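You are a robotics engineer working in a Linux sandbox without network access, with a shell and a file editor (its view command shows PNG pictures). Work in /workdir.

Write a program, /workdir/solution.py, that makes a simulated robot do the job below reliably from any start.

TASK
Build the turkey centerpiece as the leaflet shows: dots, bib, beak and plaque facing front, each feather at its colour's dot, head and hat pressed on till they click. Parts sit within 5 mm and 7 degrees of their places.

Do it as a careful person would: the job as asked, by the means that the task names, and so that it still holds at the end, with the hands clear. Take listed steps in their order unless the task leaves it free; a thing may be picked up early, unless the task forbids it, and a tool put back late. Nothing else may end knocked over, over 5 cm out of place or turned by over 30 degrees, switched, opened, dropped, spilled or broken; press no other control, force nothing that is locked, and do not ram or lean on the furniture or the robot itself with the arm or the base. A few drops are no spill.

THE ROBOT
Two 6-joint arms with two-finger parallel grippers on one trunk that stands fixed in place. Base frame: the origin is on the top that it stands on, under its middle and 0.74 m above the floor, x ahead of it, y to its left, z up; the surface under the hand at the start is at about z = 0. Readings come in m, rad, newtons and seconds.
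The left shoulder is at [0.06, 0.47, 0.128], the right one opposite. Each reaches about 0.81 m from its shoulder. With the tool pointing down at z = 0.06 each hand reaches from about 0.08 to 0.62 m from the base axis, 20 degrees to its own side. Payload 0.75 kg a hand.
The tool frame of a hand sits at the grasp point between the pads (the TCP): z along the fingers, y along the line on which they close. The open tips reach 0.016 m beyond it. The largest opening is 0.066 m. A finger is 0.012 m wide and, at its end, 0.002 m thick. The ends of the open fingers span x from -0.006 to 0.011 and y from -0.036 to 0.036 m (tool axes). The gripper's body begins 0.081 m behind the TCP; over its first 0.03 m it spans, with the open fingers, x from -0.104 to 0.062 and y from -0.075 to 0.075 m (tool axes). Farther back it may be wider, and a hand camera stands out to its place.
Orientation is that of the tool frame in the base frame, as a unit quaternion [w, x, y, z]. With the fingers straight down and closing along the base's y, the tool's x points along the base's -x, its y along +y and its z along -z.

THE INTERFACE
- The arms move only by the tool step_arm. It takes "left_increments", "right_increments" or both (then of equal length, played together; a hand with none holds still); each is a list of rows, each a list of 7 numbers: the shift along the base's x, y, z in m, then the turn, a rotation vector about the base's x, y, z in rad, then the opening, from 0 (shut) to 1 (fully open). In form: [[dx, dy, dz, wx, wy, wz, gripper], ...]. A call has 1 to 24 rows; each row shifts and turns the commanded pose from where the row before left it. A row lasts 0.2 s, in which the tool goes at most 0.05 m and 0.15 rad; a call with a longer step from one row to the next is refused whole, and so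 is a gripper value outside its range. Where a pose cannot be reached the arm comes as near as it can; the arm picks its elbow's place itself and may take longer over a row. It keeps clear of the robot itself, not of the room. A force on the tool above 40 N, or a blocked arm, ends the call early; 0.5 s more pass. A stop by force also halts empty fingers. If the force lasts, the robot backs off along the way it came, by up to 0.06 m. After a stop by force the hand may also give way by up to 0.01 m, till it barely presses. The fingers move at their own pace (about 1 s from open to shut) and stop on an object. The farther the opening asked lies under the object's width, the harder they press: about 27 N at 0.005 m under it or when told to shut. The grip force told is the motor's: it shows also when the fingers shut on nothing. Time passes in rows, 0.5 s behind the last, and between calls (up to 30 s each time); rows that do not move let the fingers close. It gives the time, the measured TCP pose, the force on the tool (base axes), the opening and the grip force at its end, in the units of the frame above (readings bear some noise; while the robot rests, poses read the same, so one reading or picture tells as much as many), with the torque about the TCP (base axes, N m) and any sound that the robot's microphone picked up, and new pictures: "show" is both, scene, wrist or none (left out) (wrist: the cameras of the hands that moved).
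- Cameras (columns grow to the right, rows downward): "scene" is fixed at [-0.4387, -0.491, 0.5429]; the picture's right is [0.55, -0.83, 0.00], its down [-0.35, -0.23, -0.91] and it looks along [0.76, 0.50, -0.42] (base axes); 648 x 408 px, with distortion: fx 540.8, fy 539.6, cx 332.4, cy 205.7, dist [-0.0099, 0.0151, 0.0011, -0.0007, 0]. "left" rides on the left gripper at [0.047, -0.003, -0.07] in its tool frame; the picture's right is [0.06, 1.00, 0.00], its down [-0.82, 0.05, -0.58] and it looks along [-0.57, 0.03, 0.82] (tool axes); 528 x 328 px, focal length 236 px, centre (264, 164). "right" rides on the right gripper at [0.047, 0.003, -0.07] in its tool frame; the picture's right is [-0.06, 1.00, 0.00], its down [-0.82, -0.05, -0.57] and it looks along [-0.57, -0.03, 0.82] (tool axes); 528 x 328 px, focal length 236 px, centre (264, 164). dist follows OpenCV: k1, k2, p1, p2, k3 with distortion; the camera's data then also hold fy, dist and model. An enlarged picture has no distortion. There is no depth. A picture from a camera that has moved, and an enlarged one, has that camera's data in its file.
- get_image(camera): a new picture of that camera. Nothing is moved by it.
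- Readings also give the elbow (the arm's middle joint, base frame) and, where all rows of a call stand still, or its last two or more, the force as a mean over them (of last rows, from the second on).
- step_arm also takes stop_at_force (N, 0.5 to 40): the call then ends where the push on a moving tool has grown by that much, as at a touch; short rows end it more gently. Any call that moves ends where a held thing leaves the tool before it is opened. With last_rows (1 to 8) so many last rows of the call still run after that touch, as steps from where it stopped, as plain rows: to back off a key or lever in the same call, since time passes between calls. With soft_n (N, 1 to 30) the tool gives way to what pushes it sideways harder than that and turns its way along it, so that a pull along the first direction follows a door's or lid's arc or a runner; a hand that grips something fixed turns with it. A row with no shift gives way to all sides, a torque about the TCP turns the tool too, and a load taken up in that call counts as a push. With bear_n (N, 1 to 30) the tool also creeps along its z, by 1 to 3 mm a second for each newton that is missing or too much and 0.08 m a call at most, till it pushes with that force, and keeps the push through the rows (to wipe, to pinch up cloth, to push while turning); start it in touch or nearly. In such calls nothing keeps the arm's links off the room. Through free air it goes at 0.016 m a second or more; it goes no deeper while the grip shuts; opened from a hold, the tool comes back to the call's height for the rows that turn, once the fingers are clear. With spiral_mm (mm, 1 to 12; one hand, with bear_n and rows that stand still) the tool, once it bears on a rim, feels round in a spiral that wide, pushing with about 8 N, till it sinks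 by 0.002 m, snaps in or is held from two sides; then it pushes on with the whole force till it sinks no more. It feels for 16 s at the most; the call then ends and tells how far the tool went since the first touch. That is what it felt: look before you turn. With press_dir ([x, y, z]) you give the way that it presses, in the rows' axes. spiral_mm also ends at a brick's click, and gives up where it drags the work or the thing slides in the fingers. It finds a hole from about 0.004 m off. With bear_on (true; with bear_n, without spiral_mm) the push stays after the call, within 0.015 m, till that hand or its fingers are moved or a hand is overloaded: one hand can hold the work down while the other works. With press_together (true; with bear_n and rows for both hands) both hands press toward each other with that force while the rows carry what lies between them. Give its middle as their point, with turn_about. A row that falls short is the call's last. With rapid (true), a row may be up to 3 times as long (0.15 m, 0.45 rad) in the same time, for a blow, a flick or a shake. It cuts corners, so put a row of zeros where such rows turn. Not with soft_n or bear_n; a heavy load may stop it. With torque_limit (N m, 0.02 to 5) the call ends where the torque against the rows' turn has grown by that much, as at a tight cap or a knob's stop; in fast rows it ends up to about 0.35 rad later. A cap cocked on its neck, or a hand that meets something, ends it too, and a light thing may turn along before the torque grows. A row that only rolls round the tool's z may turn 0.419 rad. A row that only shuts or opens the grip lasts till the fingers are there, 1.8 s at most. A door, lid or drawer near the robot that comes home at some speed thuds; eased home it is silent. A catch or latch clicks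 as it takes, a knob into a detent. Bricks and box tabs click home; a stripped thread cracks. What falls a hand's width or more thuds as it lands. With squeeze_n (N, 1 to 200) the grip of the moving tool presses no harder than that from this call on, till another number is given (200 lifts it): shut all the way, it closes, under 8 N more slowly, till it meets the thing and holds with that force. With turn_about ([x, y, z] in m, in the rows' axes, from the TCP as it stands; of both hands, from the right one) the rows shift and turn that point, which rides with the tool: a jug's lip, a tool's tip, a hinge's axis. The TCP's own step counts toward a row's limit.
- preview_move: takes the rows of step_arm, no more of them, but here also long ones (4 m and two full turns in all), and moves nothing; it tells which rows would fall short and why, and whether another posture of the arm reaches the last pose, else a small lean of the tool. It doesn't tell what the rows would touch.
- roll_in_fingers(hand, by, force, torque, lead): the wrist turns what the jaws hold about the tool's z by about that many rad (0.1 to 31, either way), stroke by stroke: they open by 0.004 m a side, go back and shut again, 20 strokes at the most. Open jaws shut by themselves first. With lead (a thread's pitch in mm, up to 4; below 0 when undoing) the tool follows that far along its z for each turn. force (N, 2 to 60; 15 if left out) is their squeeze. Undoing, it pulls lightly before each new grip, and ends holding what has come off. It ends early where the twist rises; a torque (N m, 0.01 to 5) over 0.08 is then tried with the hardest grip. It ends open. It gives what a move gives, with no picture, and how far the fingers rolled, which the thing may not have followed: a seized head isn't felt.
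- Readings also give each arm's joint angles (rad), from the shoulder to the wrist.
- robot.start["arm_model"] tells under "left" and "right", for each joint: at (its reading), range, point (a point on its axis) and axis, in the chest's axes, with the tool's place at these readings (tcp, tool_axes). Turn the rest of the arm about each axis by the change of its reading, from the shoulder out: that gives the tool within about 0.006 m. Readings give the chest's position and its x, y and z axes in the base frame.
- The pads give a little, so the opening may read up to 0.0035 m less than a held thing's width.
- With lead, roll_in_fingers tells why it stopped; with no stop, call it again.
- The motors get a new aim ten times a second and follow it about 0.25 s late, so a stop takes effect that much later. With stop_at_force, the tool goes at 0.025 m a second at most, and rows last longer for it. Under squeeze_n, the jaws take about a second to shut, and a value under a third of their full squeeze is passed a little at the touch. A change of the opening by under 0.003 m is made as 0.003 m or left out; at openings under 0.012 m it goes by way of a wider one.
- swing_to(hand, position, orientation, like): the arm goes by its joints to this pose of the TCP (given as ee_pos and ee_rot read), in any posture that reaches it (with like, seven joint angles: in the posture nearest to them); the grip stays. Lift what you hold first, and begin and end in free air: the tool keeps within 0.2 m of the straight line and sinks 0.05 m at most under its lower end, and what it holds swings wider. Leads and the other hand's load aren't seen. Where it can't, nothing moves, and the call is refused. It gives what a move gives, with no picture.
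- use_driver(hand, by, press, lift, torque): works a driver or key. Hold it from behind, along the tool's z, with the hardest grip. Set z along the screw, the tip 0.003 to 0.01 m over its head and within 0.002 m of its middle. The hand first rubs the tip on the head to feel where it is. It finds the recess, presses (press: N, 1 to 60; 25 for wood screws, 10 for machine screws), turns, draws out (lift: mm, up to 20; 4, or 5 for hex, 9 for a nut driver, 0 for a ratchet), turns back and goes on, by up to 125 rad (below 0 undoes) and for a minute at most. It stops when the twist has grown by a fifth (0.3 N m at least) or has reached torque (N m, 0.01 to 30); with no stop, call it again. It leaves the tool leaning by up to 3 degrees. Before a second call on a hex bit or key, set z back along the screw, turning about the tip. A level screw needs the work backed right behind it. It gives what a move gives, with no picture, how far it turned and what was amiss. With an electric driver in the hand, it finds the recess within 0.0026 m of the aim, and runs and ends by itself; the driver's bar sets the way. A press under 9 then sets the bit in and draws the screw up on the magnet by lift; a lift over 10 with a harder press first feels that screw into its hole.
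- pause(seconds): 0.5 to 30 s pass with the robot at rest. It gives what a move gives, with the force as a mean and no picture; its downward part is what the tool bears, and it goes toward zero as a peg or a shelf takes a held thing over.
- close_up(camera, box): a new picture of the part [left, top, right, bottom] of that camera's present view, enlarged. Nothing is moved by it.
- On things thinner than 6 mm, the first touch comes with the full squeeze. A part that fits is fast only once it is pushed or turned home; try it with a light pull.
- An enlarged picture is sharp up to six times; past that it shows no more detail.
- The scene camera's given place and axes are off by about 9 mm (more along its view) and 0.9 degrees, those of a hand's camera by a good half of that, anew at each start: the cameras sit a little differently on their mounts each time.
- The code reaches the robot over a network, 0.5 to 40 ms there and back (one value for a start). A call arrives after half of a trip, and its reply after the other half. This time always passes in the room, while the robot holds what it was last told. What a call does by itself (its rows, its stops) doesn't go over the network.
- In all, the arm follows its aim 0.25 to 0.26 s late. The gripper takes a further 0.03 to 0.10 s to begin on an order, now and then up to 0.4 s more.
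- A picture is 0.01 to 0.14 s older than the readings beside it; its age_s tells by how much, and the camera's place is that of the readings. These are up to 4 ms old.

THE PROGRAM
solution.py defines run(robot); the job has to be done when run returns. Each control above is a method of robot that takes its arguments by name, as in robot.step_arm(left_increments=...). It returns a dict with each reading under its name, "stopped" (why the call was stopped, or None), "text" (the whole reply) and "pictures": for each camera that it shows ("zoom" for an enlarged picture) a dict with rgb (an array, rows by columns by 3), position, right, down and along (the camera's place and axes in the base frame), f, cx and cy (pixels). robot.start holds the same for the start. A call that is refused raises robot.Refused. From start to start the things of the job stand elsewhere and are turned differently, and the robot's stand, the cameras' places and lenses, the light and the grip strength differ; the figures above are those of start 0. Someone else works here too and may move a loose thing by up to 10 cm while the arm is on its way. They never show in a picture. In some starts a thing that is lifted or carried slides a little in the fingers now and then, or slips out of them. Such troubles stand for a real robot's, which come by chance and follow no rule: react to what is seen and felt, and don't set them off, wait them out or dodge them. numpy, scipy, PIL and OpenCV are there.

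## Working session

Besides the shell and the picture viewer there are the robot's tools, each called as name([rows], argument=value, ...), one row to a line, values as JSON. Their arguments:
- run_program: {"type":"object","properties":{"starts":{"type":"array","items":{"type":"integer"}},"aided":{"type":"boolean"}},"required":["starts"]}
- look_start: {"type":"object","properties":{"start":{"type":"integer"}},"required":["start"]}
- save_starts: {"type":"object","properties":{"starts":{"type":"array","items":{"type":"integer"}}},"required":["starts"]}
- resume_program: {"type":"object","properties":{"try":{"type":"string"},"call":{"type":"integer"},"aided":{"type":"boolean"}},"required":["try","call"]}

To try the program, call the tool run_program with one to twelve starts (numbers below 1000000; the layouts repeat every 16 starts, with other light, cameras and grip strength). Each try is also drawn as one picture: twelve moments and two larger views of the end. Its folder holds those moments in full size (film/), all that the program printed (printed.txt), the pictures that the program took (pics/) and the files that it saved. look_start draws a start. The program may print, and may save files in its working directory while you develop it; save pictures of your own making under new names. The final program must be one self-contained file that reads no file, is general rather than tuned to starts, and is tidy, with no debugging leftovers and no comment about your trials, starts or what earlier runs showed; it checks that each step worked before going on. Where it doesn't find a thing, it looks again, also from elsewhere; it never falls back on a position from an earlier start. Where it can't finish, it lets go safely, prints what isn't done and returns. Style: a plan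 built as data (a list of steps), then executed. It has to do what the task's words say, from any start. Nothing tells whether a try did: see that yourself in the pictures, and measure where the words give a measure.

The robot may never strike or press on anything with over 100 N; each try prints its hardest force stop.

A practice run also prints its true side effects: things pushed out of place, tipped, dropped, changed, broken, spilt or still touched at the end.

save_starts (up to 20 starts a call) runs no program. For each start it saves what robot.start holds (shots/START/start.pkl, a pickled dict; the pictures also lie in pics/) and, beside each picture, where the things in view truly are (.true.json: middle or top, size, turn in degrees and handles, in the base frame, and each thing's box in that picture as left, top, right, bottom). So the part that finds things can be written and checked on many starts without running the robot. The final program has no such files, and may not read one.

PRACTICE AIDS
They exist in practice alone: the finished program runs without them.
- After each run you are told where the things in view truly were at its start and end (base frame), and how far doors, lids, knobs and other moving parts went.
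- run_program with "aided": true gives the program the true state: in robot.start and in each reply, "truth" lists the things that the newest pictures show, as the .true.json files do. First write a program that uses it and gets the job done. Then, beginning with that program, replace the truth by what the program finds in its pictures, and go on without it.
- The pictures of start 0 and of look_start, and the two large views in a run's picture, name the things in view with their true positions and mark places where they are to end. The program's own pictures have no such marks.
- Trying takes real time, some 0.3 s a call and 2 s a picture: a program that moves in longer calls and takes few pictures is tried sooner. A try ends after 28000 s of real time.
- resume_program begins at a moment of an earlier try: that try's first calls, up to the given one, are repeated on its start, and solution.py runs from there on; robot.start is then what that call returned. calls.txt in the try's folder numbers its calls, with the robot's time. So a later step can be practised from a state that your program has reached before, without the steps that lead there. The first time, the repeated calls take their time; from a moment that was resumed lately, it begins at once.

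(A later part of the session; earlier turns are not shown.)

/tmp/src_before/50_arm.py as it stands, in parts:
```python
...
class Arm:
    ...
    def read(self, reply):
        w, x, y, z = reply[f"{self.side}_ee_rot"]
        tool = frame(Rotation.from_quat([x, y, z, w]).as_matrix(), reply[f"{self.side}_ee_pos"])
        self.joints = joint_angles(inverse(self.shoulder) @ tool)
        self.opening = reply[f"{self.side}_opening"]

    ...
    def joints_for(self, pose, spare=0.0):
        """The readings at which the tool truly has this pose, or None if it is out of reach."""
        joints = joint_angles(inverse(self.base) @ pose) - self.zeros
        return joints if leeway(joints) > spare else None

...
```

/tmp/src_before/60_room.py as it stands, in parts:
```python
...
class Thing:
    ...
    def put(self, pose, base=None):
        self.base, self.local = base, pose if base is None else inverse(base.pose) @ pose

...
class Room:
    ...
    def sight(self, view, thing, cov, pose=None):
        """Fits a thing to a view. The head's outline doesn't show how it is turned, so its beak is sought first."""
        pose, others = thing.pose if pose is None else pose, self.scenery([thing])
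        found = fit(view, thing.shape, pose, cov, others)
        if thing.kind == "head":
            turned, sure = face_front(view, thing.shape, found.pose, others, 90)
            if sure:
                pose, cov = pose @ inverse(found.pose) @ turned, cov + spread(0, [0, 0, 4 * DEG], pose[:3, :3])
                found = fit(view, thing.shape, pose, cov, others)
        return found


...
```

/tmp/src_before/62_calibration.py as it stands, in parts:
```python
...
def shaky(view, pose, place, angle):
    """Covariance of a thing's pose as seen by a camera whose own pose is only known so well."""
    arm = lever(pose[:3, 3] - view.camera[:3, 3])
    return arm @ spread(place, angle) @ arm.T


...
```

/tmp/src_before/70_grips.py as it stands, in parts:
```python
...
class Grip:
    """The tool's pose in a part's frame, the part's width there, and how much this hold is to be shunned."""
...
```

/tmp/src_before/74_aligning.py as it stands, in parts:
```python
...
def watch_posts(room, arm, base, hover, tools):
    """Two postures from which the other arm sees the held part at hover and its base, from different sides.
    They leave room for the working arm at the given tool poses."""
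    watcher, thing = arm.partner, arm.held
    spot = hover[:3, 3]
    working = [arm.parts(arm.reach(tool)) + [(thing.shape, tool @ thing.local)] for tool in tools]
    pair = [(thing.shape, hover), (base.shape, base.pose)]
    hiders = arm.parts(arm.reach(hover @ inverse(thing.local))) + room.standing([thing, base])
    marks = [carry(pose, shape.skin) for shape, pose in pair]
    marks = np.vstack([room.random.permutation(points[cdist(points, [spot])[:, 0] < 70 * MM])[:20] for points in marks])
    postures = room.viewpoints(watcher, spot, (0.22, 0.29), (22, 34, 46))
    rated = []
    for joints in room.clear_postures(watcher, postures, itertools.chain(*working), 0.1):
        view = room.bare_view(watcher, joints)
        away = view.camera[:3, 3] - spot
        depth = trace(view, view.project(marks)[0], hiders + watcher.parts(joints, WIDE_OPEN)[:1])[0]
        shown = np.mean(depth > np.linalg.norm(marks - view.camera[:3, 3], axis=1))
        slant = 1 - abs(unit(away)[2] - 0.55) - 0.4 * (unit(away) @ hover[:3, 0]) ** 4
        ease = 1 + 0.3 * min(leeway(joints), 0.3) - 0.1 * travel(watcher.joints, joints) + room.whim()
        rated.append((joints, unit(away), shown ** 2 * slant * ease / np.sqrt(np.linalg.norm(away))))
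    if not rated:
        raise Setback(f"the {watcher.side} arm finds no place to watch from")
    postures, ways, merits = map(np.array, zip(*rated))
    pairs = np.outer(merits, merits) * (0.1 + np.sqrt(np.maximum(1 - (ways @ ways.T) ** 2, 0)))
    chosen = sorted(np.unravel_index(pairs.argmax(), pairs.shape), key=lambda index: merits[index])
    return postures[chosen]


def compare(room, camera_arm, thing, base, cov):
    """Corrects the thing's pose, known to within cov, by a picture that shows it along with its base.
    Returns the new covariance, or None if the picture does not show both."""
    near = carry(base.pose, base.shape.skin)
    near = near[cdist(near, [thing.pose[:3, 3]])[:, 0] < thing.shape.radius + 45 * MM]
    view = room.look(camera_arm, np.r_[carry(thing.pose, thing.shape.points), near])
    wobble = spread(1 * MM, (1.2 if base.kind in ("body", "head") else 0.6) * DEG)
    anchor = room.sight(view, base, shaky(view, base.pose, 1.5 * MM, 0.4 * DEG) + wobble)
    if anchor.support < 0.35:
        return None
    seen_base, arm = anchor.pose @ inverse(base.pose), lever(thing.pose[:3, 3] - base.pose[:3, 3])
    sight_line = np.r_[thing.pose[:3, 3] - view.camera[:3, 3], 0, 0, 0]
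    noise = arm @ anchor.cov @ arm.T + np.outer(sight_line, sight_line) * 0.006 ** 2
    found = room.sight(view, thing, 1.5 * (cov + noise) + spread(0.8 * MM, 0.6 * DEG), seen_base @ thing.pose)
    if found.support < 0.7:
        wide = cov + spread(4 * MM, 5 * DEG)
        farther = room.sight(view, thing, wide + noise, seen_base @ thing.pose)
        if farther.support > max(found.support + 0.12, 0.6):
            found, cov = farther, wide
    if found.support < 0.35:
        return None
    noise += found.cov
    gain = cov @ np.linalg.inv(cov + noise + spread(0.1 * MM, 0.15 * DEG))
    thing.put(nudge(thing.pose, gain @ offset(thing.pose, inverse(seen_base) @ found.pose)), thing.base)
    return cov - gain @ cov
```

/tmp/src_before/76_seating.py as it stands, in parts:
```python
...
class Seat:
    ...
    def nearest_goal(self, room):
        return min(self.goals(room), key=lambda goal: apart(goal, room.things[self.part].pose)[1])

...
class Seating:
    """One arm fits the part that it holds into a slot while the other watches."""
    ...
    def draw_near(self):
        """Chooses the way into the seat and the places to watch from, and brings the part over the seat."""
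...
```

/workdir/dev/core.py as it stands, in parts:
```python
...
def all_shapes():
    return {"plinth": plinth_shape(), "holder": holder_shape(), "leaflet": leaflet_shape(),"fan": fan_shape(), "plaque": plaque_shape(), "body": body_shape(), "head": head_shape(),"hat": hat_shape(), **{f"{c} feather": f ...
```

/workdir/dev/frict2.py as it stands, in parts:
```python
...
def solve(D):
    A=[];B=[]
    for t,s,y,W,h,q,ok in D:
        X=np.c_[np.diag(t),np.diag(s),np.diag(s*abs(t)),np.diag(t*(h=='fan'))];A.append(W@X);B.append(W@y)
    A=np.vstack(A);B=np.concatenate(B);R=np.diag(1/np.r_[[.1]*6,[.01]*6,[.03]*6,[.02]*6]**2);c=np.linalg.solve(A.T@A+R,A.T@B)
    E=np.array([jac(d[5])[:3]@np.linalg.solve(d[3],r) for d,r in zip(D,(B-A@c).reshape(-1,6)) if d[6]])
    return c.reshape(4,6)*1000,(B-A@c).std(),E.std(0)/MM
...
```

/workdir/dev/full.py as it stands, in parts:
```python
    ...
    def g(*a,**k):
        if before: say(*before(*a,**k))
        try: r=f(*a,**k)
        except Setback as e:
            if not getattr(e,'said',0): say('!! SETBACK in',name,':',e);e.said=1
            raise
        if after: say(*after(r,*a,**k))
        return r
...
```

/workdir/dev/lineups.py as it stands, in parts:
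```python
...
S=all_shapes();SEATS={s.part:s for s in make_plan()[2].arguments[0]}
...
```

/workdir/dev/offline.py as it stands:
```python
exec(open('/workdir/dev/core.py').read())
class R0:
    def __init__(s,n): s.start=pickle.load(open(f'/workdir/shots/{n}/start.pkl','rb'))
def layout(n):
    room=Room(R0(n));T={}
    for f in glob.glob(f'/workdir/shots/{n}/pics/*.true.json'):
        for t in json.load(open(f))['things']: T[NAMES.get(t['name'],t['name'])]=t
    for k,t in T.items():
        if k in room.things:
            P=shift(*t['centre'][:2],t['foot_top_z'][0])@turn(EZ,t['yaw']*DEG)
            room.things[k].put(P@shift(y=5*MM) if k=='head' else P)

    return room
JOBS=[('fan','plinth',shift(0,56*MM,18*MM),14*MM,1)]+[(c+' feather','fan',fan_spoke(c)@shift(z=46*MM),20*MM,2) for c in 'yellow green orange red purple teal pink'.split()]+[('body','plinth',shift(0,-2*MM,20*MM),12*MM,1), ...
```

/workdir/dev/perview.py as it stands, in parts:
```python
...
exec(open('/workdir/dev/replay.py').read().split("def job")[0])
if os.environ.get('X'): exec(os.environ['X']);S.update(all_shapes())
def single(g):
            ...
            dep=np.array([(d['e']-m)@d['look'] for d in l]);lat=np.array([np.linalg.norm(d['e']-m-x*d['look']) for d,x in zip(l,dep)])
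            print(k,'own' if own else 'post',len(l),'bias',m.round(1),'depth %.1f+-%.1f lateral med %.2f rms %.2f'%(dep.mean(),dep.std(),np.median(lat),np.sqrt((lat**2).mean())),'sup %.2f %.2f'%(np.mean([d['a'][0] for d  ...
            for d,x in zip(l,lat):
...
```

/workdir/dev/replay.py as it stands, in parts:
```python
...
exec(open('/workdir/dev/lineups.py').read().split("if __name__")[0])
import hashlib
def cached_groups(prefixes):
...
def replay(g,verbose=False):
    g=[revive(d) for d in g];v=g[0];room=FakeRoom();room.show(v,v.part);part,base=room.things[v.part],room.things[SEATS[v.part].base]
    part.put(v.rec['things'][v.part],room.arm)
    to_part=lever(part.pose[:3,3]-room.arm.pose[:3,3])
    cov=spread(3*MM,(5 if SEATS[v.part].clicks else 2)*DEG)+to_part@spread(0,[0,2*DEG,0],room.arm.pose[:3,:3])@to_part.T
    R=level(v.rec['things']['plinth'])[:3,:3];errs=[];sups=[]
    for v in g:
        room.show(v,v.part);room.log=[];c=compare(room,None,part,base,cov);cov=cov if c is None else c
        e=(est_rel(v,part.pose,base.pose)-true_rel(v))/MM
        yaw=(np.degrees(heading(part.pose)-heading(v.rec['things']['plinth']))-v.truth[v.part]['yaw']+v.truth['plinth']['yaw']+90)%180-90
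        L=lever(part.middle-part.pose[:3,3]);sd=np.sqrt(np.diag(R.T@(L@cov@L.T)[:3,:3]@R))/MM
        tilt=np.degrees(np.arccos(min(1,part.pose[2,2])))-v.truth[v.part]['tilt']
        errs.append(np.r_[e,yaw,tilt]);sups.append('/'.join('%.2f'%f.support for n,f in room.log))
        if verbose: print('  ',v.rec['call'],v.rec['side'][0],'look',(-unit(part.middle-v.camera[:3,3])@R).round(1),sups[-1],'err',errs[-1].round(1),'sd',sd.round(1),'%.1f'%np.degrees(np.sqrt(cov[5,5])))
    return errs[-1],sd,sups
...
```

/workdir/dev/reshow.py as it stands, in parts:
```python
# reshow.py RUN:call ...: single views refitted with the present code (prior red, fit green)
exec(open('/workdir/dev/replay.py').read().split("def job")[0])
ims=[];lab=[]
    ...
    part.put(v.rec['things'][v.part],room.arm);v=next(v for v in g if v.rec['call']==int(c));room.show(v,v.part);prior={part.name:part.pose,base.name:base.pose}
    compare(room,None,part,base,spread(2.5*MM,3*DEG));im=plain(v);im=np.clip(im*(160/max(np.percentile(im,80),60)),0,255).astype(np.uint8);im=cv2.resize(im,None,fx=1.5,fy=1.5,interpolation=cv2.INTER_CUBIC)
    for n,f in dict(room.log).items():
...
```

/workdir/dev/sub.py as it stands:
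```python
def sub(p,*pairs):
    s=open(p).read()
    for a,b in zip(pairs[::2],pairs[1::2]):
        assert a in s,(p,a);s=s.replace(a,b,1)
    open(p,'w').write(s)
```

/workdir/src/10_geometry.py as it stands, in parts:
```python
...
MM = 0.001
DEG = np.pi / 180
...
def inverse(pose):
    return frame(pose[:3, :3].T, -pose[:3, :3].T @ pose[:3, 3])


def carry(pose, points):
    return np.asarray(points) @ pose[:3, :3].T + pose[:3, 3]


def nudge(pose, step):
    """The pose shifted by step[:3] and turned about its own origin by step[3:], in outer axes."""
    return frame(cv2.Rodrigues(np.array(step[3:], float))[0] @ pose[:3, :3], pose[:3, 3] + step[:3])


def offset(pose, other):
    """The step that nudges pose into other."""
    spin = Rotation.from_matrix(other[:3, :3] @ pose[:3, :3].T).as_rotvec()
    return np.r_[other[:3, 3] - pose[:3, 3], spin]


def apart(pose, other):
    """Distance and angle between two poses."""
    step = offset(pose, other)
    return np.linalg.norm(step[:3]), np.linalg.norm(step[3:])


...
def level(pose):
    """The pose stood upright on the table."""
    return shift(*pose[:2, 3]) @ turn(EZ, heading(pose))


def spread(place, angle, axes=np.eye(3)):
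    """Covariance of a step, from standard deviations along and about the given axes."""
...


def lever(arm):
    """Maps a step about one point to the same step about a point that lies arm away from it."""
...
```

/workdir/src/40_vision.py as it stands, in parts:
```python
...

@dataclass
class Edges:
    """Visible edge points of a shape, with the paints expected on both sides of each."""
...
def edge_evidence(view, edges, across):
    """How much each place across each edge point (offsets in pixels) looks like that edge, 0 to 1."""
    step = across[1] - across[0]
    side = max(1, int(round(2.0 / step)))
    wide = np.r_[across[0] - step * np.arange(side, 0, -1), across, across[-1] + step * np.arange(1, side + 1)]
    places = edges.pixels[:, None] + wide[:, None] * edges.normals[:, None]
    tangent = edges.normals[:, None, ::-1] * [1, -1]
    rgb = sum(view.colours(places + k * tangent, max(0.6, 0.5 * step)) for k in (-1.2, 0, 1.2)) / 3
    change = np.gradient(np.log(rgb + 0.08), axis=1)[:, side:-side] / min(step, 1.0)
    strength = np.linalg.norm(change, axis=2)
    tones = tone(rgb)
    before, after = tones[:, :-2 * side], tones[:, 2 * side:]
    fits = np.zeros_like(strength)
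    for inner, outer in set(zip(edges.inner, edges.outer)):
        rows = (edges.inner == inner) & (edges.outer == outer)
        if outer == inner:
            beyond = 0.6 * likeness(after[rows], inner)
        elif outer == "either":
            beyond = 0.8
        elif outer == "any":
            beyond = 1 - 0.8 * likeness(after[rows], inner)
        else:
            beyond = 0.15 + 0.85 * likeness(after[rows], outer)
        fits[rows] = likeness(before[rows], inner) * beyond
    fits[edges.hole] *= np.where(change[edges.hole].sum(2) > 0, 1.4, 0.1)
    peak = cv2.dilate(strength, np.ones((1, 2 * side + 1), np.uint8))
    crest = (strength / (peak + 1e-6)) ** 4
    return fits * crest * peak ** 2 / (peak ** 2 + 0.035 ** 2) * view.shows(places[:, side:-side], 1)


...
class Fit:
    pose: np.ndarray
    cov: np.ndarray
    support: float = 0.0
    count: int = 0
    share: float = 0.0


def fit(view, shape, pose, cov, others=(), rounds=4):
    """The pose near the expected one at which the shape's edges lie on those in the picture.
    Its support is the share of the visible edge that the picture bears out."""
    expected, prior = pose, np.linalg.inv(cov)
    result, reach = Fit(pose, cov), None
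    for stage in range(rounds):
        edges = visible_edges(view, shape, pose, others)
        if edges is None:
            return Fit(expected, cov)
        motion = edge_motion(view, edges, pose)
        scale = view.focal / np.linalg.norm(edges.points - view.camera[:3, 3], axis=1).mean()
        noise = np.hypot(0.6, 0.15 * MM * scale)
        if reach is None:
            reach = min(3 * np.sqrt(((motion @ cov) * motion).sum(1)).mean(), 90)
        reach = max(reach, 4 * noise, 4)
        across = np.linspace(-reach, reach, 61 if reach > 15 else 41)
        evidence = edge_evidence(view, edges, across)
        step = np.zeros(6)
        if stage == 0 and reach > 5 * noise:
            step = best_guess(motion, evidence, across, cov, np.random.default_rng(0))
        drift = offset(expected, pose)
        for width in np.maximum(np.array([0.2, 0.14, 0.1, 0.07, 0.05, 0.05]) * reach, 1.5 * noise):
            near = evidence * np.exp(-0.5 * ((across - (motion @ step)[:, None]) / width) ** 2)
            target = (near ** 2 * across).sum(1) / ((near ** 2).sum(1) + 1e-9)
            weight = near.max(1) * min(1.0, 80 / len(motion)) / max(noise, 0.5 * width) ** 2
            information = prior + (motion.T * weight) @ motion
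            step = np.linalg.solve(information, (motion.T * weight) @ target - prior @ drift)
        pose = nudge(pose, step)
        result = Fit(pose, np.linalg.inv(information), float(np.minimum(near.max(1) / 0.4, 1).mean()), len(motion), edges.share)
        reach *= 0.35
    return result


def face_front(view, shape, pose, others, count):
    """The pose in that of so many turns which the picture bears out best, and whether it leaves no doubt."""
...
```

```bash
cd /workdir && sed -i "s/        out=\[\]/        out=[];last=next(r for n,a,r in log[c0-3::-1] if side+'_ee_rot' in r)/" /tmp/h.py && python3 /tmp/h.py head | cut -c1-150
```

```text
019_start0 l 77/y21/t2/3.7 77/y21/t2/3.7 77/y21/t3/3.7 78/y20/t2/3.7 78/y20/t1/20.7 78/y20/t1/20.7
019_start14 l 35/y28/t3/3.7 35/y28/t3/3.7 35/y28/t4/3.7 35/y28/t1/3.7 35/y28/t1/20.7 35/y28/t1/20.7
019_start5 l -0/y35/t2/3.3 -0/y35/t2/3.3 -1/y36/t1/3.3 -1/y36/t0/3.3 -1/y36/t0/20.4 -2/y36/t0/20.4
019_start7 l 1/y34/t0/3.6 1/y34/t0/3.6 1/y34/t1/3.6 1/y34/t0/3.6 1/y34/t0/20.6 -0/y34/t0/20.6
019_start8 l 12/y17/t0/3.8 12/y17/t0/3.8 12/y17/t1/3.8 12/y17/t0/3.8 11/y17/t0/20.6 12/y17/t0/20.6
021_start0 r -24/y-147/t0/53.7 -24/y-147/t0/36.7 -25/y-147/t0/36.7 -18/y-153/t0/36.4 -18/y-153/t0/54.4 -18/y-153/t0/54.4
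021_start0 r -24/y-153/t0/54.4 -24/y-153/t0/36.7 -24/y-153/t0/36.7 -24/y-153/t0/36.7 -24/y-153/t0/53.7 -24/y-153/t0/53.7
021_start0 r -24/y-153/t0/53.7 -24/y-153/t0/36.7 -23/y-154/t0/36.7 -23/y-153/t0/36.7 -24/y-153/t0/53.7 -24/y-153/t0/53.7
021_start0 r 21/y-153/t0/53.7 21/y-153/t0/35.7 20/y-153/t0/35.7 21/y-153/t0/35.7 21/y-153/t0/53.7 20/y-153/t0/53.7
021_start3 l -2/y15/t1/21.5 -2/y15/t1/3.4 -2/y25/t1/3.4 -2/y25/t1/3.4 -2/y25/t1/20.6 -1/y25/t1/20.6
021_start4 l 1/y34/t0/21.3 1/y34/t1/3.5 0/y34/t1/3.5 0/y34/t0/3.5 0/y34/t0/20.5 0/y34/t0/20.5
021_start5 l 74/y37/t1/21.5 73/y37/t1/3.3 75/y34/t1/3.3 75/y33/t0/3.3 76/y33/t0/20.7 75/y33/t0/20.7
022_start0 l 2/y17/t4/21.1 1/y18/t5/3.7 2/y26/t4/3.7 2/y26/t6/3.7 2/y26/t5/20.7 2/y26/t5/20.7
022_start0 l 3/y26/t5/20.7 3/y26/t5/3.7 7/y27/t5/3.7 7/y27/t5/3.7 8/y27/t5/20.7 7/y27/t5/20.7
022_start0 l 2/y27/t5/20.7 2/y27/t5/3.7 8/y27/t5/3.7 8/y27/t5/3.7 8/y27/t5/20.7 8/y27/t5/20.7
022_start0 l 2/y27/t5/20.7 2/y27/t5/3.7 8/y27/t5/3.7 8/y27/t5/3.7 8/y27/t5/20.7 8/y27/t5/20.7
022_start0 l -43/y27/t5/20.7 -43/y27/t5/3.7 -38/y27/t4/3.7 -38/y27/t4/3.7 -38/y27/t4/20.7 -38/y27/t4/20.7
022_start0 l 2/y27/t4/20.7 2/y27/t4/3.7 8/y27/t4/3.7 8/y27/t4/3.7 8/y27/t3/20.7 8/y27/t3/20.7
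022_start0 l 3/y27/t3/20.7 3/y27/t3/3.7 7/y28/t3/3.7 7/y28/t3/3.7 8/y27/t3/20.7 8/y27/t3/20.7
022_start0 l 63/y27/t3/20.7 62/y28/t3/3.7 67/y28/t3/3.7 67/y28/t3/3.7 67/y28/t3/20.7 67/y28/t3/20.7
022_start0 l 62/y28/t3/20.7 62/y28/t2/3.7 66/y28/t2/3.7 66/y28/t2/3.7 66/y28/t3/20.7 66/y28/t3/20.7
022_start0 l -59/y28/t3/20.7 -58/y27/t4/3.7 -54/y28/t4/3.7 -54/y28/t4/3.7 -54/y28/t3/20.7 -54/y28/t3/20.7
022_start0 l 78/y28/t3/20.7 78/y28/t3/3.7 81/y29/t2/3.7 81/y29/t2/3.7 82/y28/t3/20.7 82/y28/t3/20.7
022_start1 l 73/y28/t0/20.7 73/y28/t1/3.5 73/y29/t1/3.5 73/y28/t1/3.6 73/y28/t1/20.7 75/y28/t1/20.7
022_start13 r 46/y18/t1/20.5 46/y18/t1/3.9 46/y19/t1/3.9 45/y20/t0/3.9 46/y19/t0/20.8 46/y19/t0/20.8
022_start2 r 31/y24/t1/20.6 32/y23/t1/3.8 32/y23/t1/3.8 32/y23/t1/3.8 32/y23/t1/20.8 32/y23/t1/20.8
```

```bash
cd /workdir && cat dev/tt.py | head -20; grep -n "== set the head" -A44 runs/022_start0/dev.txt | cut -c1-150 | grep -v "cmp\|recheck"
```

```text
# tt.py RUN a b names : truth of things through calls a..b
import pickle,sys
log=pickle.load(open('runs/%s/log.pkl'%sys.argv[1],'rb'))[0];names=sys.argv[4].split(',');last=None
for i,(n,a,r) in enumerate(log,1):
    if int(sys.argv[2])<=i<=int(sys.argv[3]):
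        s=' | '.join('%s %s y%s t%s'%(k,[round(1000*x) for x in t['centre']],t['yaw'],t['tilt']) for k in names for t in r.get('truth') or [] if k in t['name'])
        if s!=last or r.get('heard') or r.get('stopped'): print(i,n[:5],*[k[0] for k in a if 'incr' in k],s,r.get('heard') or '',r.get('stopped') or '')
        last=s
136:[523] == set the head on t 1163 cpu 39
139-[536]  took head right lean 20 op 36.7
143-[548]    lined True [ 1.   0.8 19.7] head [308, 43, 145] y18.0 t0 body [307, 46, 66] y32.0 t0
147-[562]    lined True [0.6 0.2 6.7] head [308, 41, 132] y17.0 t4 body [306, 47, 67] y32.0 t0
148-[562]  insert head IN [0.6 0.2 6.7 2.2 0.7 0.1] head [308, 41, 132] y17.0 t4
149-[566]    plinth sup 0.83 [ 0.2  0.8 -0.2]
151-[567]  examine head True [ 0.6  0.1  6.6  2.8  1.3 -9.3] head [308, 41, 131] y17.0 t4
152-[567] == press the head home t 1258 cpu 42
155-[580]  took head left lean 10 op 3.7
156-[585]  bear True left [0.2 0.5 2.2]
160-[599]  examine head True [ 0.1  0.1  1.2  4.9 -0.4 -6. ] head [309, 41, 127] y26.0 t5
163-[611]  took head left lean 10 op 3.7
167-[625]  examine head True [ 0.   0.   1.2  4.6 -0.7 -5.9] head [309, 41, 127] y27.0 t5
170-[636]  took head left lean 10 op 3.7
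174-[650]  examine head True [ 0.   0.   1.2  4.4 -0.5 -5.8] head [309, 41, 127] y27.0 t5
177-[659]  took head left lean 10 op 3.7
```

```bash
cd /workdir
cat > /tmp/ed.py <<'EOF'
exec(open('/workdir/dev/sub.py').read())
sub('src/40_vision.py',
'''    pose: np.ndarray
    cov: np.ndarray
    support: float = 0.0
    count: int = 0
    share: float = 0.0
''','''    """cov takes in what was known before; noise is the covariance of what the picture alone tells.
    support is the share of the visible edge that the picture bears out."""
    pose: np.ndarray
    cov: np.ndarray
    noise: np.ndarray
    support: float = 0.0
''',
'''    """The pose near the expected one at which the shape's edges lie on those in the picture.
    Its support is the share of the visible edge that the picture bears out."""
    expected, prior = pose, np.linalg.inv(cov)
    result, reach = Fit(pose, cov), None
''','''    """The pose near the expected one at which the shape's edges lie on those in the picture."""
    expected, prior, reach = pose, np.linalg.inv(cov), None
''',
'''            return Fit(expected, cov)
''','''            return Fit(expected, cov, 100 * cov)
''',
'''            information = prior + (motion.T * weight) @ motion
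            step = np.linalg.solve(information, (motion.T * weight) @ target - prior @ drift)
        pose = nudge(pose, step)
        result = Fit(pose, np.linalg.inv(information), float(np.minimum(near.max(1) / 0.4, 1).mean()), len(motion), edges.share)
        reach *= 0.35
    return result
''','''            told = (motion.T * weight) @ motion
            step = np.linalg.solve(prior + told, (motion.T * weight) @ target - prior @ drift)
        pose, reach = nudge(pose, step), 0.35 * reach
    support = float(np.minimum(near.max(1) / 0.4, 1).mean())
    told *= min(1.0, TRUST[0] * edges.share ** TRUST[1] * support ** TRUST[2])
    return Fit(pose, np.linalg.inv(prior + told), np.linalg.inv(prior / 100 + told), support)
''',
'''@dataclass
class Fit:''','''TRUST = 2, 1, 2
DEPTH = 0.012
FLOOR = 0.25

@dataclass
class Fit:''')
sub('src/60_room.py','''        if thing.kind == "head":
            turned, sure = face_front(view, thing.shape, found.pose, others, 90)
            if sure:
                pose, cov = pose @ inverse(found.pose) @ turned, cov + spread(0, [0, 0, 4 * DEG], pose[:3, :3])
                found = fit(view, thing.shape, pose, cov, others)
        return found
''','''        if thing.kind != "head":
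            return found
        turned, sure = face_front(view, thing.shape, found.pose, others, 90)
        if sure:
            faced = fit(view, thing.shape, pose @ inverse(found.pose) @ turned,
                        cov + spread(0, [0, 0, 4 * DEG], pose[:3, :3]), others)
            if faced.support > found.support + (0.04 if apart(turned, found.pose)[1] > 35 * DEG else -0.04):
                return faced
        return replace(found, noise=found.noise + spread(0, [0, 0, 30 * DEG], pose[:3, :3]))
''')
s=open('src/74_aligning.py').read()
s=s[:s.index('def compare(')]+'''class Gauge:
    """Narrows down a part's pose, at first known to within cov, by pictures that show it along with its base."""

    def __init__(self, room, part, base, cov):
        self.room, self.part, self.base, self.cov, self.looks = room, part, base, cov, 0

    def look(self, arm):
        """Takes one picture into account, and counts it if it shows both."""
        room, part, base = self.room, self.part, self.base
        near = carry(base.pose, base.shape.skin)
        near = near[cdist(near, [part.pose[:3, 3]])[:, 0] < part.shape.radius + 45 * MM]
        view = room.look(arm, np.r_[carry(part.pose, part.shape.points), near])
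        doubt = shaky(view, base.pose, 1.5 * MM, 0.4 * DEG) + spread(1 * MM, (0.6 if base.kind in ("plinth", "fan") else 1.2) * DEG)
        anchor = room.sight(view, base, doubt)
        if anchor.support < 0.4:
            anchor = Fit(base.pose, 2 * doubt, doubt)
        seen_base, to_part = anchor.pose @ inverse(base.pose), lever(part.pose[:3, 3] - base.pose[:3, 3])
        depth = np.r_[part.pose[:3, 3] - view.camera[:3, 3], 0, 0, 0] * DEPTH
        noise = to_part @ anchor.cov @ to_part.T + np.outer(depth, depth) + spread(FLOOR * MM, 0.3 * DEG)
        found = room.sight(view, part, 1.5 * (self.cov + noise) + spread(0.8 * MM, 0.6 * DEG), seen_base @ part.pose)
        if found.support < 0.7:
            wide = self.cov + spread(4 * MM, 5 * DEG)
            farther = room.sight(view, part, wide + noise, seen_base @ part.pose)
            if farther.support > max(found.support + 0.12, 0.65):
                found, self.cov = farther, wide
        if found.support > 0.45:
            gain = self.cov @ np.linalg.inv(self.cov + noise + found.noise)
            part.put(nudge(part.pose, gain @ offset(part.pose, inverse(seen_base) @ found.pose)), part.base)
            self.cov = self.cov - gain @ self.cov
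            self.looks += anchor.support > 0
'''
open('src/74_aligning.py','w').write(s)
sub('dev/replay.py','''    R=level(v.rec['things']['plinth'])[:3,:3];errs=[];sups=[]''','''    R=level(v.rec['things']['plinth'])[:3,:3];errs=[];sups=[];ga=Gauge(room,part,base,cov)''',
'c=compare(room,None,part,base,cov);cov=cov if c is None else c','ga.look(None);cov=ga.cov',
'import hashlib',"if os.environ.get('X'): exec(os.environ['X']);S.update(all_shapes())")
sub('dev/reshow.py','compare(room,None,part,base,spread(2.5*MM,3*DEG))','Gauge(room,part,base,spread(2.5*MM,3*DEG)).look(None)')
EOF
python3 /tmp/ed.py && python3 dev/replay.py 021 022
```

```text
fan 12 median [ 0.3 -0.4  0.4 -0.1 -0.2] sd [0.46 0.54 0.42 0.24 0.29] claimed [0.43 0.37 0.46]
feather 68 median [-0.3 -0.4  0.6  0.6 -0.4] sd [0.54 0.68 0.55 1.42 0.54] claimed [0.51 0.54 0.48]
     021_start3 377 [-0.7 -1.4  0.5  5.8 -0.4] 0.51/0.96 0.63/0.86 0.36/0.45/0.46
     021_start5 347 [-1.2 -0.1  0.5  4.8 -0.7] 0.58/0.89 0.54/0.87 1.00/0.57/0.57
body 14 median [-0.1 -0.2  1.5  0.2 -0. ] sd [0.41 0.44 0.29 0.44 0.28] claimed [0.34 0.31 0.31]
head 13 median [0.3 0.  0.  0.3 0.4] sd [1.18 0.45 0.51 5.82 0.73] claimed [0.55 0.34 0.37]
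     021_start3 605 [ 1.3 -0.2  0.7 13.9 -0.5] 0.60/0.70 0.88/0.87 0.00/0.78
     022_start0 544 [ 1.8 -0.8  0.4 13.2  0.4] 0.87/0.85 0.89/0.95 0.00/0.79
     022_start0 556 [ 1.9  0.6  0.8 15.  -0.4] 0.86/0.96 0.84/0.83 0.99/0.68/0.68
     022_start2 486 [ 2.5  0.3  0.   0.4 -0.8] 0.61/0.83 0.79/0.73 0.87/0.82
     022_start6 513 [ 2.5 -0.3  1.3  0.3  1.7] 0.60/0.65/0.65 0.83/0.84 0.78/0.81
hat 7 median [  0.4   0.2   0.1 -10.9   0.5] sd [ 0.62  0.59  0.46 61.85  0.78] claimed [0.53 0.34 0.33]
plaque 13 median [ 1.1 -0.2  1.7 -0.3 -0.8] sd [1.12 0.41 0.64 0.39 0.53] claimed [0.53 0.27 0.5 ]
     021_start5 577 [-0.8 -0.3  0.9 -0.5 -0.8] 0.58/0.85 0.81/0.82 0.80/0.73
     022_start2 582 [-0.1  0.2 -0.  -0.5 -0.2] 0.77/0.86 0.83/0.93 0.77/0.89
```

```bash
cd /workdir && K="head" V=1 python3 dev/replay.py 022 | cut -c1-130 | tail -16; python3 dev/reshow.py 022_start2:486 022_start2:493 022_start6:513 022_start6:516
```

```text
022_start2 head
   471 l look [ 0.9 -0.   0.5] 0.77/0.79 err [ 1.5 -0.1  0.8 -0.2  0.7] sd [2.1 0.4 1.4] 4.9
   477 l look [-0.6  0.6  0.5] 0.60/0.73 err [ 2.9  0.1  1.5 -0.3  0.8] sd [0.9 0.4 0.5] 4.8
   478 r look [ 0.  -0.4  0.9] 0.88/0.82 err [2.  0.2 0.9 0.2 0.6] sd [0.6 0.4 0.4] 0.6
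022_start2 head
   486 l look [-0.6  0.6  0.5] 0.61/0.83 err [ 3.2  0.9  1.3 -0.   0.2] sd [1.9 2.1 1.8] 4.9
   492 l look [ 0.8 -0.   0.6] 0.79/0.73 err [ 3.7  0.3  0.8 -0.3 -0.6] sd [0.8 0.5 0.5] 4.8
   493 r look [ 0.  -0.4  0.9] 0.87/0.82 err [ 2.5  0.3  0.   0.4 -0.8] sd [0.5 0.4 0.4] 0.6
022_start6 head
   513 l look [0.4 0.6 0.7] 0.60/0.65/0.65 err [ 2.   0.1  0.1 -0.1  2.8] sd [1.3 1.7 1.8] 4.9
   515 l look [0.9 0.  0.5] 0.83/0.84 err [ 1.1 -0.5  0.4 -0.6  1.7] sd [0.9 0.3 0.6] 4.7
   516 r look [-0.  -0.5  0.9] 0.78/0.81 err [ 2.5 -0.3  1.3  0.3  1.7] sd [0.5 0.3 0.4] 0.6
022_start6 head
   525 l look [0.8 0.  0.5] 0.82/0.79 err [ 3.   0.1  3.5 -5.7 -0.5] sd [2.  0.4 1.4] 4.9
   527 l look [0.4 0.6 0.7] 0.31/0.64/0.64 err [ 2.4  0.1  3.2 -5.7 -0.5] sd [1.8 0.4 1.3] 4.9
   528 r look [ 0.  -0.5  0.9] 0.82/0.82 err [-0.3  0.   1.   0.1 -0.3] sd [0.7 0.4 0.5] 0.6
022_start2:486 body 0.61 [ 0.1  0.5 -0.6] [ 0.5 -2.   0.1]
022_start2:486 head 0.81 [-2.5  1.2 -0.6] [ 0.9 -0.2  0.8]
022_start2:493 body 0.88 [-1.7  0.4  1.8] [-0.7  0.5 -0.3]
022_start2:493 head 0.82 [-2.9  1.   0.5] [-0.5 -0.7 -0.2]
022_start6:513 body 0.60 [ 3.5 -1.2  0.1] [ 0.4 -2.4  0.1]
022_start6:513 head 0.65 [ 1.6  0.4 -0.1] [-0.1  0.5 -0.9]
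022_start6:516 body 0.86 [-0.1 -0.7  1.5] [ 1.  -1.  -0.7]
022_start6:516 head 0.81 [ 0.1 -0.6  0.4] [-0.2 -0.1 -0.3]
```

View /workdir/pics/a.png

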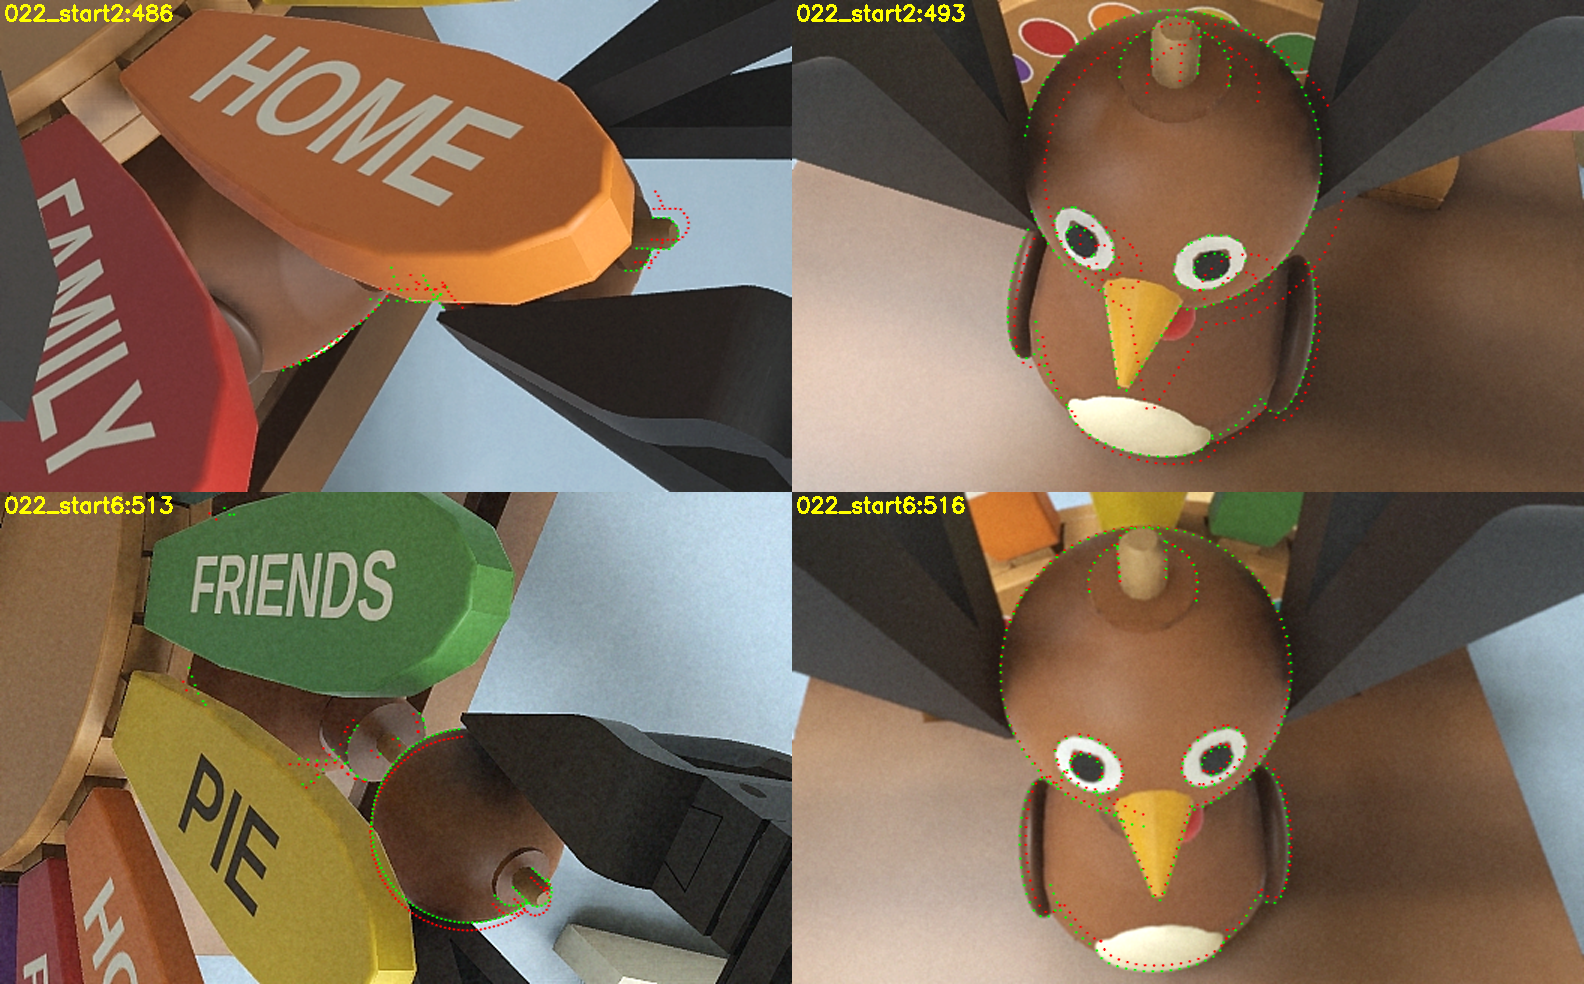

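```bash
cd /workdir && cat dev/fake.py dev/fakeall.sh; cat dev/places.py | head -30
```

```text
# kinematic stand-in for the robot: catches crashes before a real try
import pickle,sys,os,json,glob,numpy as np
sys.path.insert(0,'/workdir/dev');import kin0
class Fake:
    class Refused(Exception): pass
    def __init__(s,n):
        s.start=pickle.load(open(f'/workdir/shots/{n}/start.pkl','rb'));s.state=dict(s.start);s.g={}
        s.start['truth']=[t for f in glob.glob(f'/workdir/shots/{n}/pics/*.true.json') for t in json.load(open(f))['things']]
    def step_arm(s,**a):
        s.state["t"]=0
        for h in('left','right'):
            rows=a.get(h+'_increments')
            if rows is None: continue
            assert 0<len(rows)<=24
            R=kin0.qR(s.state[h+'_ee_rot']);p=np.array(s.state[h+'_ee_pos'])
            for r in rows:
                assert np.linalg.norm(r[:3])<=.05 and np.linalg.norm(r[3:6])<=.15 and 0<=r[6]<=1
                p=p+r[:3];R=kin0.Rv(r[3:6])@R
            s.state[h+'_ee_rot']=kin0.Rq(R);s.state[h+'_ee_pos']=list(p);s.state[h+'_opening']=.066*rows[-1][6] or max(0,s.state[h+'_opening']-.017) if rows[-1][6] or s.g.get(h) else s.state[h+'_opening'];s.g[h]=rows[-1][6]
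        return dict(s.state,heard='snap' if np.random.rand()<.05 else None)
    def swing_to(s,hand,position,orientation): return dict(s.state)
    def get_image(s,camera): return dict(pictures=s.start['pictures'])
    def close_up(s,camera,box):
        assert 0<=box[0]<box[2]<=528 and 0<=box[1]<box[3]<=328,box
        return dict(pictures=dict(zoom=s.start['pictures'][camera]))
if __name__=='__main__':
    D='/tmp/fake/'+sys.argv[1];os.makedirs(D,exist_ok=True);os.chdir(D);G={}
    exec(compile(open('/workdir/solution.py').read(),'solution.py','exec'),G)
    def fit(view,shape,pose,cov,others=(),rounds=4): return G['Fit'](pose,cov*.01,1.,100)
    G['fit']=fit;G['Room'].white_balance=lambda s,v:np.ones(3)
    def find(room,t,views): t.put(G['true_pose'](t.name) if t.name in G['DEV']['truth'] else {'holder':G['shift'](.3,.36),'leaflet':G['shift'](.6,.3)@G['turn'](G['EZ'],-1.5)}.get(t.name,G['shift'](.1,-.3)))
    G['find']=find;G['find_feathers']=lambda room,fs:[f.put(G['true_pose'](f.name) if f.name in G['DEV']['truth'] else room.things['holder'].pose@G['shift'](*G['HOLDER_SLOTS'][k],.006),room.things['holder']) for k,f in enumerate(fs)]
    G['face_front']=lambda v,s,p,o,c:(p,False)
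    G['run'](Fake(int(sys.argv[1])))
#!/bin/bash
# kinematic dry runs of all layouts, summarised
cd /workdir; seq ${1:-0} ${2:-15} | xargs -P2 -I{} sh -c 'python3 dev/fake.py {} > /tmp/fake_{}.out 2>&1'
for s in $(seq ${1:-0} ${2:-15}); do echo "$s: $(grep -h 'slide' /tmp/fake/$s/dev.txt | sed 's/.*slide//' | tr '\n' ';' | cut -c1-90) leans $(grep took /tmp/fake/$s/dev.txt | awk '{for(i=1;i<=NF;i++) if($i=="lean") printf "%s%s ",substr($(i-1),1,1),$(i+1)}') $(tail -1 /tmp/fake/$s/dev.txt)"; grep -hv '^BAD\|^The turkey\|click home' /tmp/fake_$s.out | cut -c1-130 | uniq -c | head -4; done
# places.py N: merit of plinth places (polar about the left shoulder)
exec(open('/workdir/dev/offline.py').read())
room=layout(int(sys.argv[1]));seats=make_plan()[2].arguments[0];plinth=room.things['plinth']
for k,t in room.things.items():
    if t.kind=='feather': t.put(t.pose,room.things['holder'])
def quality(pose):
    kept={t:(t.base,t.local) for t in room.things.values()};plinth.put(pose);out=[]
    try:
        for seat in seats:
            part,goals=room.things[seat.part],seat.goals(room)
            o=best_of(room,part,ways_to_carry(room,part,part.pose if part.kind=='feather' else goals[0],goals,seat.depth))
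            if not o: return None
            out.append((o[0].side[0],min(leeway(o[0].joints_for(t)) for t in o[2]),np.degrees(np.arccos(-o[1].pose[2,2]))));part.put(goals[0],room.things[seat.base])
        return out
    finally:
        for t,(b,l) in kept.items(): t.base,t.local=b,l
O=Obstacles(room.standing([plinth]));rim=rim_of(plinth);sh=np.array([.06,.47]);res=[];n=0
for az,r,a in itertools.product(range(-80,-45,2),np.arange(.42,.58,.01),range(-40,30,5)):
    P=shift(*(sh+r*bearing(az*DEG,0)[:2]))@turn(EZ,(az+90+a)*DEG)
    if O.gap(carry(P,rim))>10*MM:
        n+=1;q=quality(P)
        if q: res.append((min(x[1] for x in q),az,r,a,P[:2,3],q))
print(n,len(res))
for m,az,r,a,p,q in sorted(res,key=lambda e:-e[0])[:7]: print('%.2f az %d r %.2f a %d'%(m,az,r,a),p,*['%s%d/%d'%(s,100*l,round(e)) for s,l,e in q])
```

```bash
cd /workdir && cat > dev/posts.py <<'EOF'
# posts.py RUN part: the candidates for watch posts at a logged line-up
exec(open('/workdir/dev/replay.py').read().split("def job")[0])
exec(open('/workdir/dev/offline.py').read().split('\n',1)[1])
import inspect as I
run,name=sys.argv[1:3];g=next(g for g in cached_groups([run[:3]]) if g[0]['run']==run and g[0]['part']==name);r=g[0]['rec']
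room=layout(int(run.split('start')[1])%16)
for n,p in r['things'].items(): room.things[n].put(p)
arm=room.arms[g[0]['holder']=='right'];arm.joints=arm.joints_for(r['arms'][g[0]['holder']=='right'][1][0],-1);arm.opening=r['arms'][g[0]['holder']=='right'][0]
part=room.things[name];part.put(part.pose,arm);arm.held=part;arm.partner.joints=arm.partner.rest;seat=SEATS[name]
arm.hold=Grip(inverse(part.local),arm.opening,0)
src=I.getsource(watch_posts) if False else open('/workdir/src/74_aligning.py').read().split('class Gauge')[0]
exec(src.replace("    if not rated:","    global R_;R_=rated\n    if not rated:").replace("        rated.append((","        SH.append(shown);rated.append(("));SH=[]
s=Seating(room,arm,seat,seat.nearest_goal(room));room.go=lambda *a:None;arm.glide=lambda *a,**k:None
t=time.time();s.draw_near();print('%.1fs'%(time.time()-t),len(R_));Rm=level(room.things['plinth'].pose)[:3,:3];best={}
for (j,w,m,*_),sh in zip(R_,SH):
    d=w@Rm;k=(int(round(np.degrees(np.arctan2(d[1],d[0])))),int(round(np.degrees(np.arcsin(d[2])))))
    if m>best.get(k,(0,))[0]: best[k]=(m,sh)
    if any(np.allclose(j,p) for p in s.posts): print('chosen',k,'%.2f %.2f'%(m,sh))
print(' '.join('%d/%d:%.2f(%.2f)'%(*k,*v) for k,v in sorted(best.items())))
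EOF
python3 dev/posts.py 022_start2 head; python3 dev/posts.py 022_start6 head;python3 dev/posts.py 022_start1 plaque
```

```text
0.6s 96
chosen (76, 34) 0.65 0.55
chosen (-4, 34) 0.83 0.75
-4/22:0.64(0.75) -4/34:0.83(0.75) -4/46:0.53(0.62) 16/22:0.57(0.72) 16/34:0.77(0.70) 16/46:0.47(0.57) 36/22:0.09(0.25) 36/34:0.48(0.53) 36/46:0.50(0.57) 56/22:0.03(0.12) 56/34:0.12(0.25) 56/46:0.19(0.35) 76/22:0.39(0.50) 76/34:0.65(0.55) 76/46:0.67(0.65) 96/22:0.05(0.17) 96/34:0.06(0.17) 116/22:0.06(0.20) 116/34:0.41(0.47) 116/46:0.21(0.38) 136/22:0.10(0.28) 136/34:0.31(0.42)
0.7s 87
chosen (0, 34) 0.77 0.72
chosen (60, 46) 0.67 0.65
-180/46:0.35(0.53) 0/22:0.64(0.75) 0/34:0.77(0.72) 0/46:0.45(0.57) 20/22:0.60(0.72) 20/34:0.63(0.62) 20/46:0.52(0.60) 40/22:0.09(0.25) 40/34:0.40(0.47) 40/46:0.65(0.65) 60/22:0.14(0.30) 60/34:0.30(0.40) 60/46:0.67(0.65) 80/22:0.12(0.28) 80/34:0.10(0.23) 80/46:0.02(0.12) 100/22:0.12(0.28) 100/34:0.12(0.25) 100/46:0.00(0.05) 120/22:0.09(0.25) 120/34:0.29(0.40) 140/22:0.16(0.35) 140/34:0.34(0.45) 140/46:0.48(0.57)
0.4s 47
chosen (11, 34) 1.54 0.97
chosen (51, 46) 0.87 0.75
11/34:1.54(0.97) 11/46:1.34(0.95) 31/34:1.28(0.88) 31/46:1.19(0.90) 51/34:0.23(0.35) 51/46:0.87(0.75) 71/22:0.02(0.12) 71/34:0.02(0.10) 71/46:0.14(0.30) 91/22:0.01(0.07) 91/34:0.00(0.05) 91/46:0.14(0.30) 111/22:0.02(0.10) 111/34:0.02(0.10)
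```

```bash
cd /workdir && sed -i 's/ + spread(1 \* MM, (0.6 if base.kind in ("plinth", "fan") else 1.2) \* DEG)/ + spread(1 * MM, 0.5 * DEG)/' src/74_aligning.py && K="head hat" python3 dev/replay.py 021 022; K="head hat" X="TRUST=2,1.5,3" python3 dev/replay.py 021 022;  K="head hat" X="DEPTH=0.02" python3 dev/replay.py 021 022
```

```text
head 13 median [0.2 0.1 0.  0.2 0.2] sd [0.93 0.47 0.46 5.92 0.54] claimed [0.52 0.32 0.36]
     021_start3 605 [ 1.3 -0.2  0.7 14.4 -0.2] 0.60/0.71 0.88/0.87 0.00/0.68/0.78
     022_start0 544 [ 1.8 -0.8  0.4 13.3  0.2] 0.87/0.86 0.90/0.95 0.00/0.79
     022_start0 556 [ 1.7  0.4  0.8 14.9 -0.3] 0.86/0.95 0.84/0.82 0.98/0.68/0.68
hat 7 median [  0.2   0.3   0.1 -10.9   0.3] sd [ 0.57  0.41  0.45 62.02  0.54] claimed [0.39 0.29 0.3 ]
head 13 median [0.2 0.1 0.1 0.1 0.1] sd [0.84 0.47 0.48 5.93 0.46] claimed [0.59 0.37 0.42]
     021_start3 605 [ 1.2 -0.2  0.7 14.1 -0.1] 0.60/0.71 0.88/0.87 0.00/0.69/0.78
     022_start0 544 [ 1.8 -0.8  0.4 13.7  0.1] 0.87/0.86 0.90/0.95 0.00/0.70/0.78
     022_start0 556 [ 1.7  0.4  0.8 14.8 -0.3] 0.86/0.95 0.84/0.83 1.00/0.68/0.69
hat 7 median [  0.2   0.3   0.1 -11.    0.3] sd [ 0.58  0.41  0.45 62.04  0.56] claimed [0.41 0.31 0.32]
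head 13 median [ 0.2  0.  -0.   0.1  0.2] sd [0.94 0.47 0.47 5.93 0.53] claimed [0.52 0.32 0.37]
     021_start3 605 [ 1.3 -0.2  0.7 14.1 -0.3] 0.60/0.71 0.88/0.87 0.00/0.78
     022_start0 544 [ 1.8 -0.8  0.4 13.6  0.2] 0.87/0.85 0.90/0.95 0.00/0.70/0.78
     022_start0 556 [ 1.7  0.4  0.8 14.8 -0.3] 0.86/0.95 0.84/0.83 0.98/0.68/0.68
hat 7 median [  0.1   0.3   0.1 -11.    0.3] sd [ 0.56  0.41  0.45 61.93  0.54] claimed [0.39 0.29 0.31]
```

```bash
cd /workdir && sed -i 's/^TRUST = 2, 1, 2/TRUST = 2, 1.5, 3\nCREST = 1/' src/40_vision.py && cat > /tmp/ed.py <<'EOF'
exec(open('/workdir/dev/sub.py').read())
sub('src/40_vision.py','''    peak = cv2.dilate(strength, np.ones((1, 2 * side + 1), np.uint8))
    crest = (strength / (peak + 1e-6)) ** 4
''','''    peak = cv2.dilate(strength, np.ones((1, 2 * side + 1), np.uint8))
    steep = np.linalg.norm(np.gradient(rgb ** CREST, axis=1)[:, side:-side], axis=2) if CREST else strength
    crest = (steep / (cv2.dilate(steep, np.ones((1, 2 * side + 1), np.uint8)) + 1e-6)) ** 4
''')
EOF
python3 /tmp/ed.py; for c in 0 1 2; do echo CREST $c; X="CREST=$c" python3 dev/replay.py 021 022 | grep -v "^  "; done
```

```text
CREST 0
fan 12 median [ 0.2 -0.3  0.4 -0.1 -0.2] sd [0.46 0.55 0.33 0.22 0.3 ] claimed [0.49 0.42 0.5 ]
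feather 68 median [-0.4 -0.3  0.6  0.6 -0.4] sd [0.52 0.67 0.56 1.36 0.54] claimed [0.57 0.58 0.54]
body 14 median [-0.1 -0.2  1.4  0.2 -0. ] sd [0.43 0.43 0.29 0.44 0.28] claimed [0.38 0.35 0.35]
head 13 median [0.2 0.1 0.1 0.1 0.1] sd [0.84 0.47 0.48 5.93 0.46] claimed [0.59 0.37 0.42]
hat 7 median [  0.2   0.3   0.1 -11.    0.3] sd [ 0.58  0.41  0.45 62.04  0.56] claimed [0.41 0.31 0.32]
plaque 13 median [ 1.1 -0.2  1.6 -0.3 -0.9] sd [1.33 0.42 0.61 0.39 0.54] claimed [0.6  0.31 0.58]
CREST 1
fan 12 median [ 0.1 -0.3  0.5 -0.1 -0.1] sd [0.47 0.49 0.42 0.24 0.35] claimed [0.48 0.41 0.49]
feather 68 median [-0.3 -0.4  0.6  0.6 -0.4] sd [0.51 0.66 0.52 1.29 0.51] claimed [0.56 0.58 0.53]
body 14 median [ 0.  -0.3  1.4  0.3  0. ] sd [0.43 0.43 0.3  0.42 0.28] claimed [0.38 0.35 0.34]
head 13 median [ 0.2  0.1 -0.1  0.   0.2] sd [0.81 0.45 0.46 5.89 0.44] claimed [0.59 0.37 0.42]
hat 7 median [  0.2   0.4  -0.1 -10.9   0.2] sd [ 0.52  0.4   0.44 61.98  0.56] claimed [0.41 0.31 0.32]
plaque 13 median [ 1.5 -0.1  1.7 -0.3 -0.6] sd [1.05 0.39 0.45 0.4  0.41] claimed [0.6  0.3  0.57]
CREST 2
fan 12 median [ 0.3 -0.4  0.8 -0.1 -0.1] sd [0.59 0.49 0.56 0.29 0.46] claimed [0.45 0.37 0.38]
feather 68 median [-0.4 -0.4  0.5  0.5 -0.4] sd [0.62 0.68 0.54 1.56 0.53] claimed [0.59 0.59 0.57]
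body 14 median [ 0.1 -0.2  1.4  0.4 -0. ] sd [0.41 0.45 0.34 0.39 0.28] claimed [0.38 0.36 0.35]
head 13 median [ 0.3  0.1  0.1 -0.1  0.2] sd [0.81 0.44 0.47 5.94 0.44] claimed [0.59 0.37 0.43]
hat 7 median [  0.2   0.4  -0.1 -11.    0.2] sd [ 0.55  0.42  0.44 61.95  0.6 ] claimed [0.41 0.31 0.33]
plaque 13 median [ 1.6 -0.   1.5 -0.3 -0.5] sd [1.13 0.42 0.7  0.41 0.32] claimed [0.6  0.3  0.57]
```

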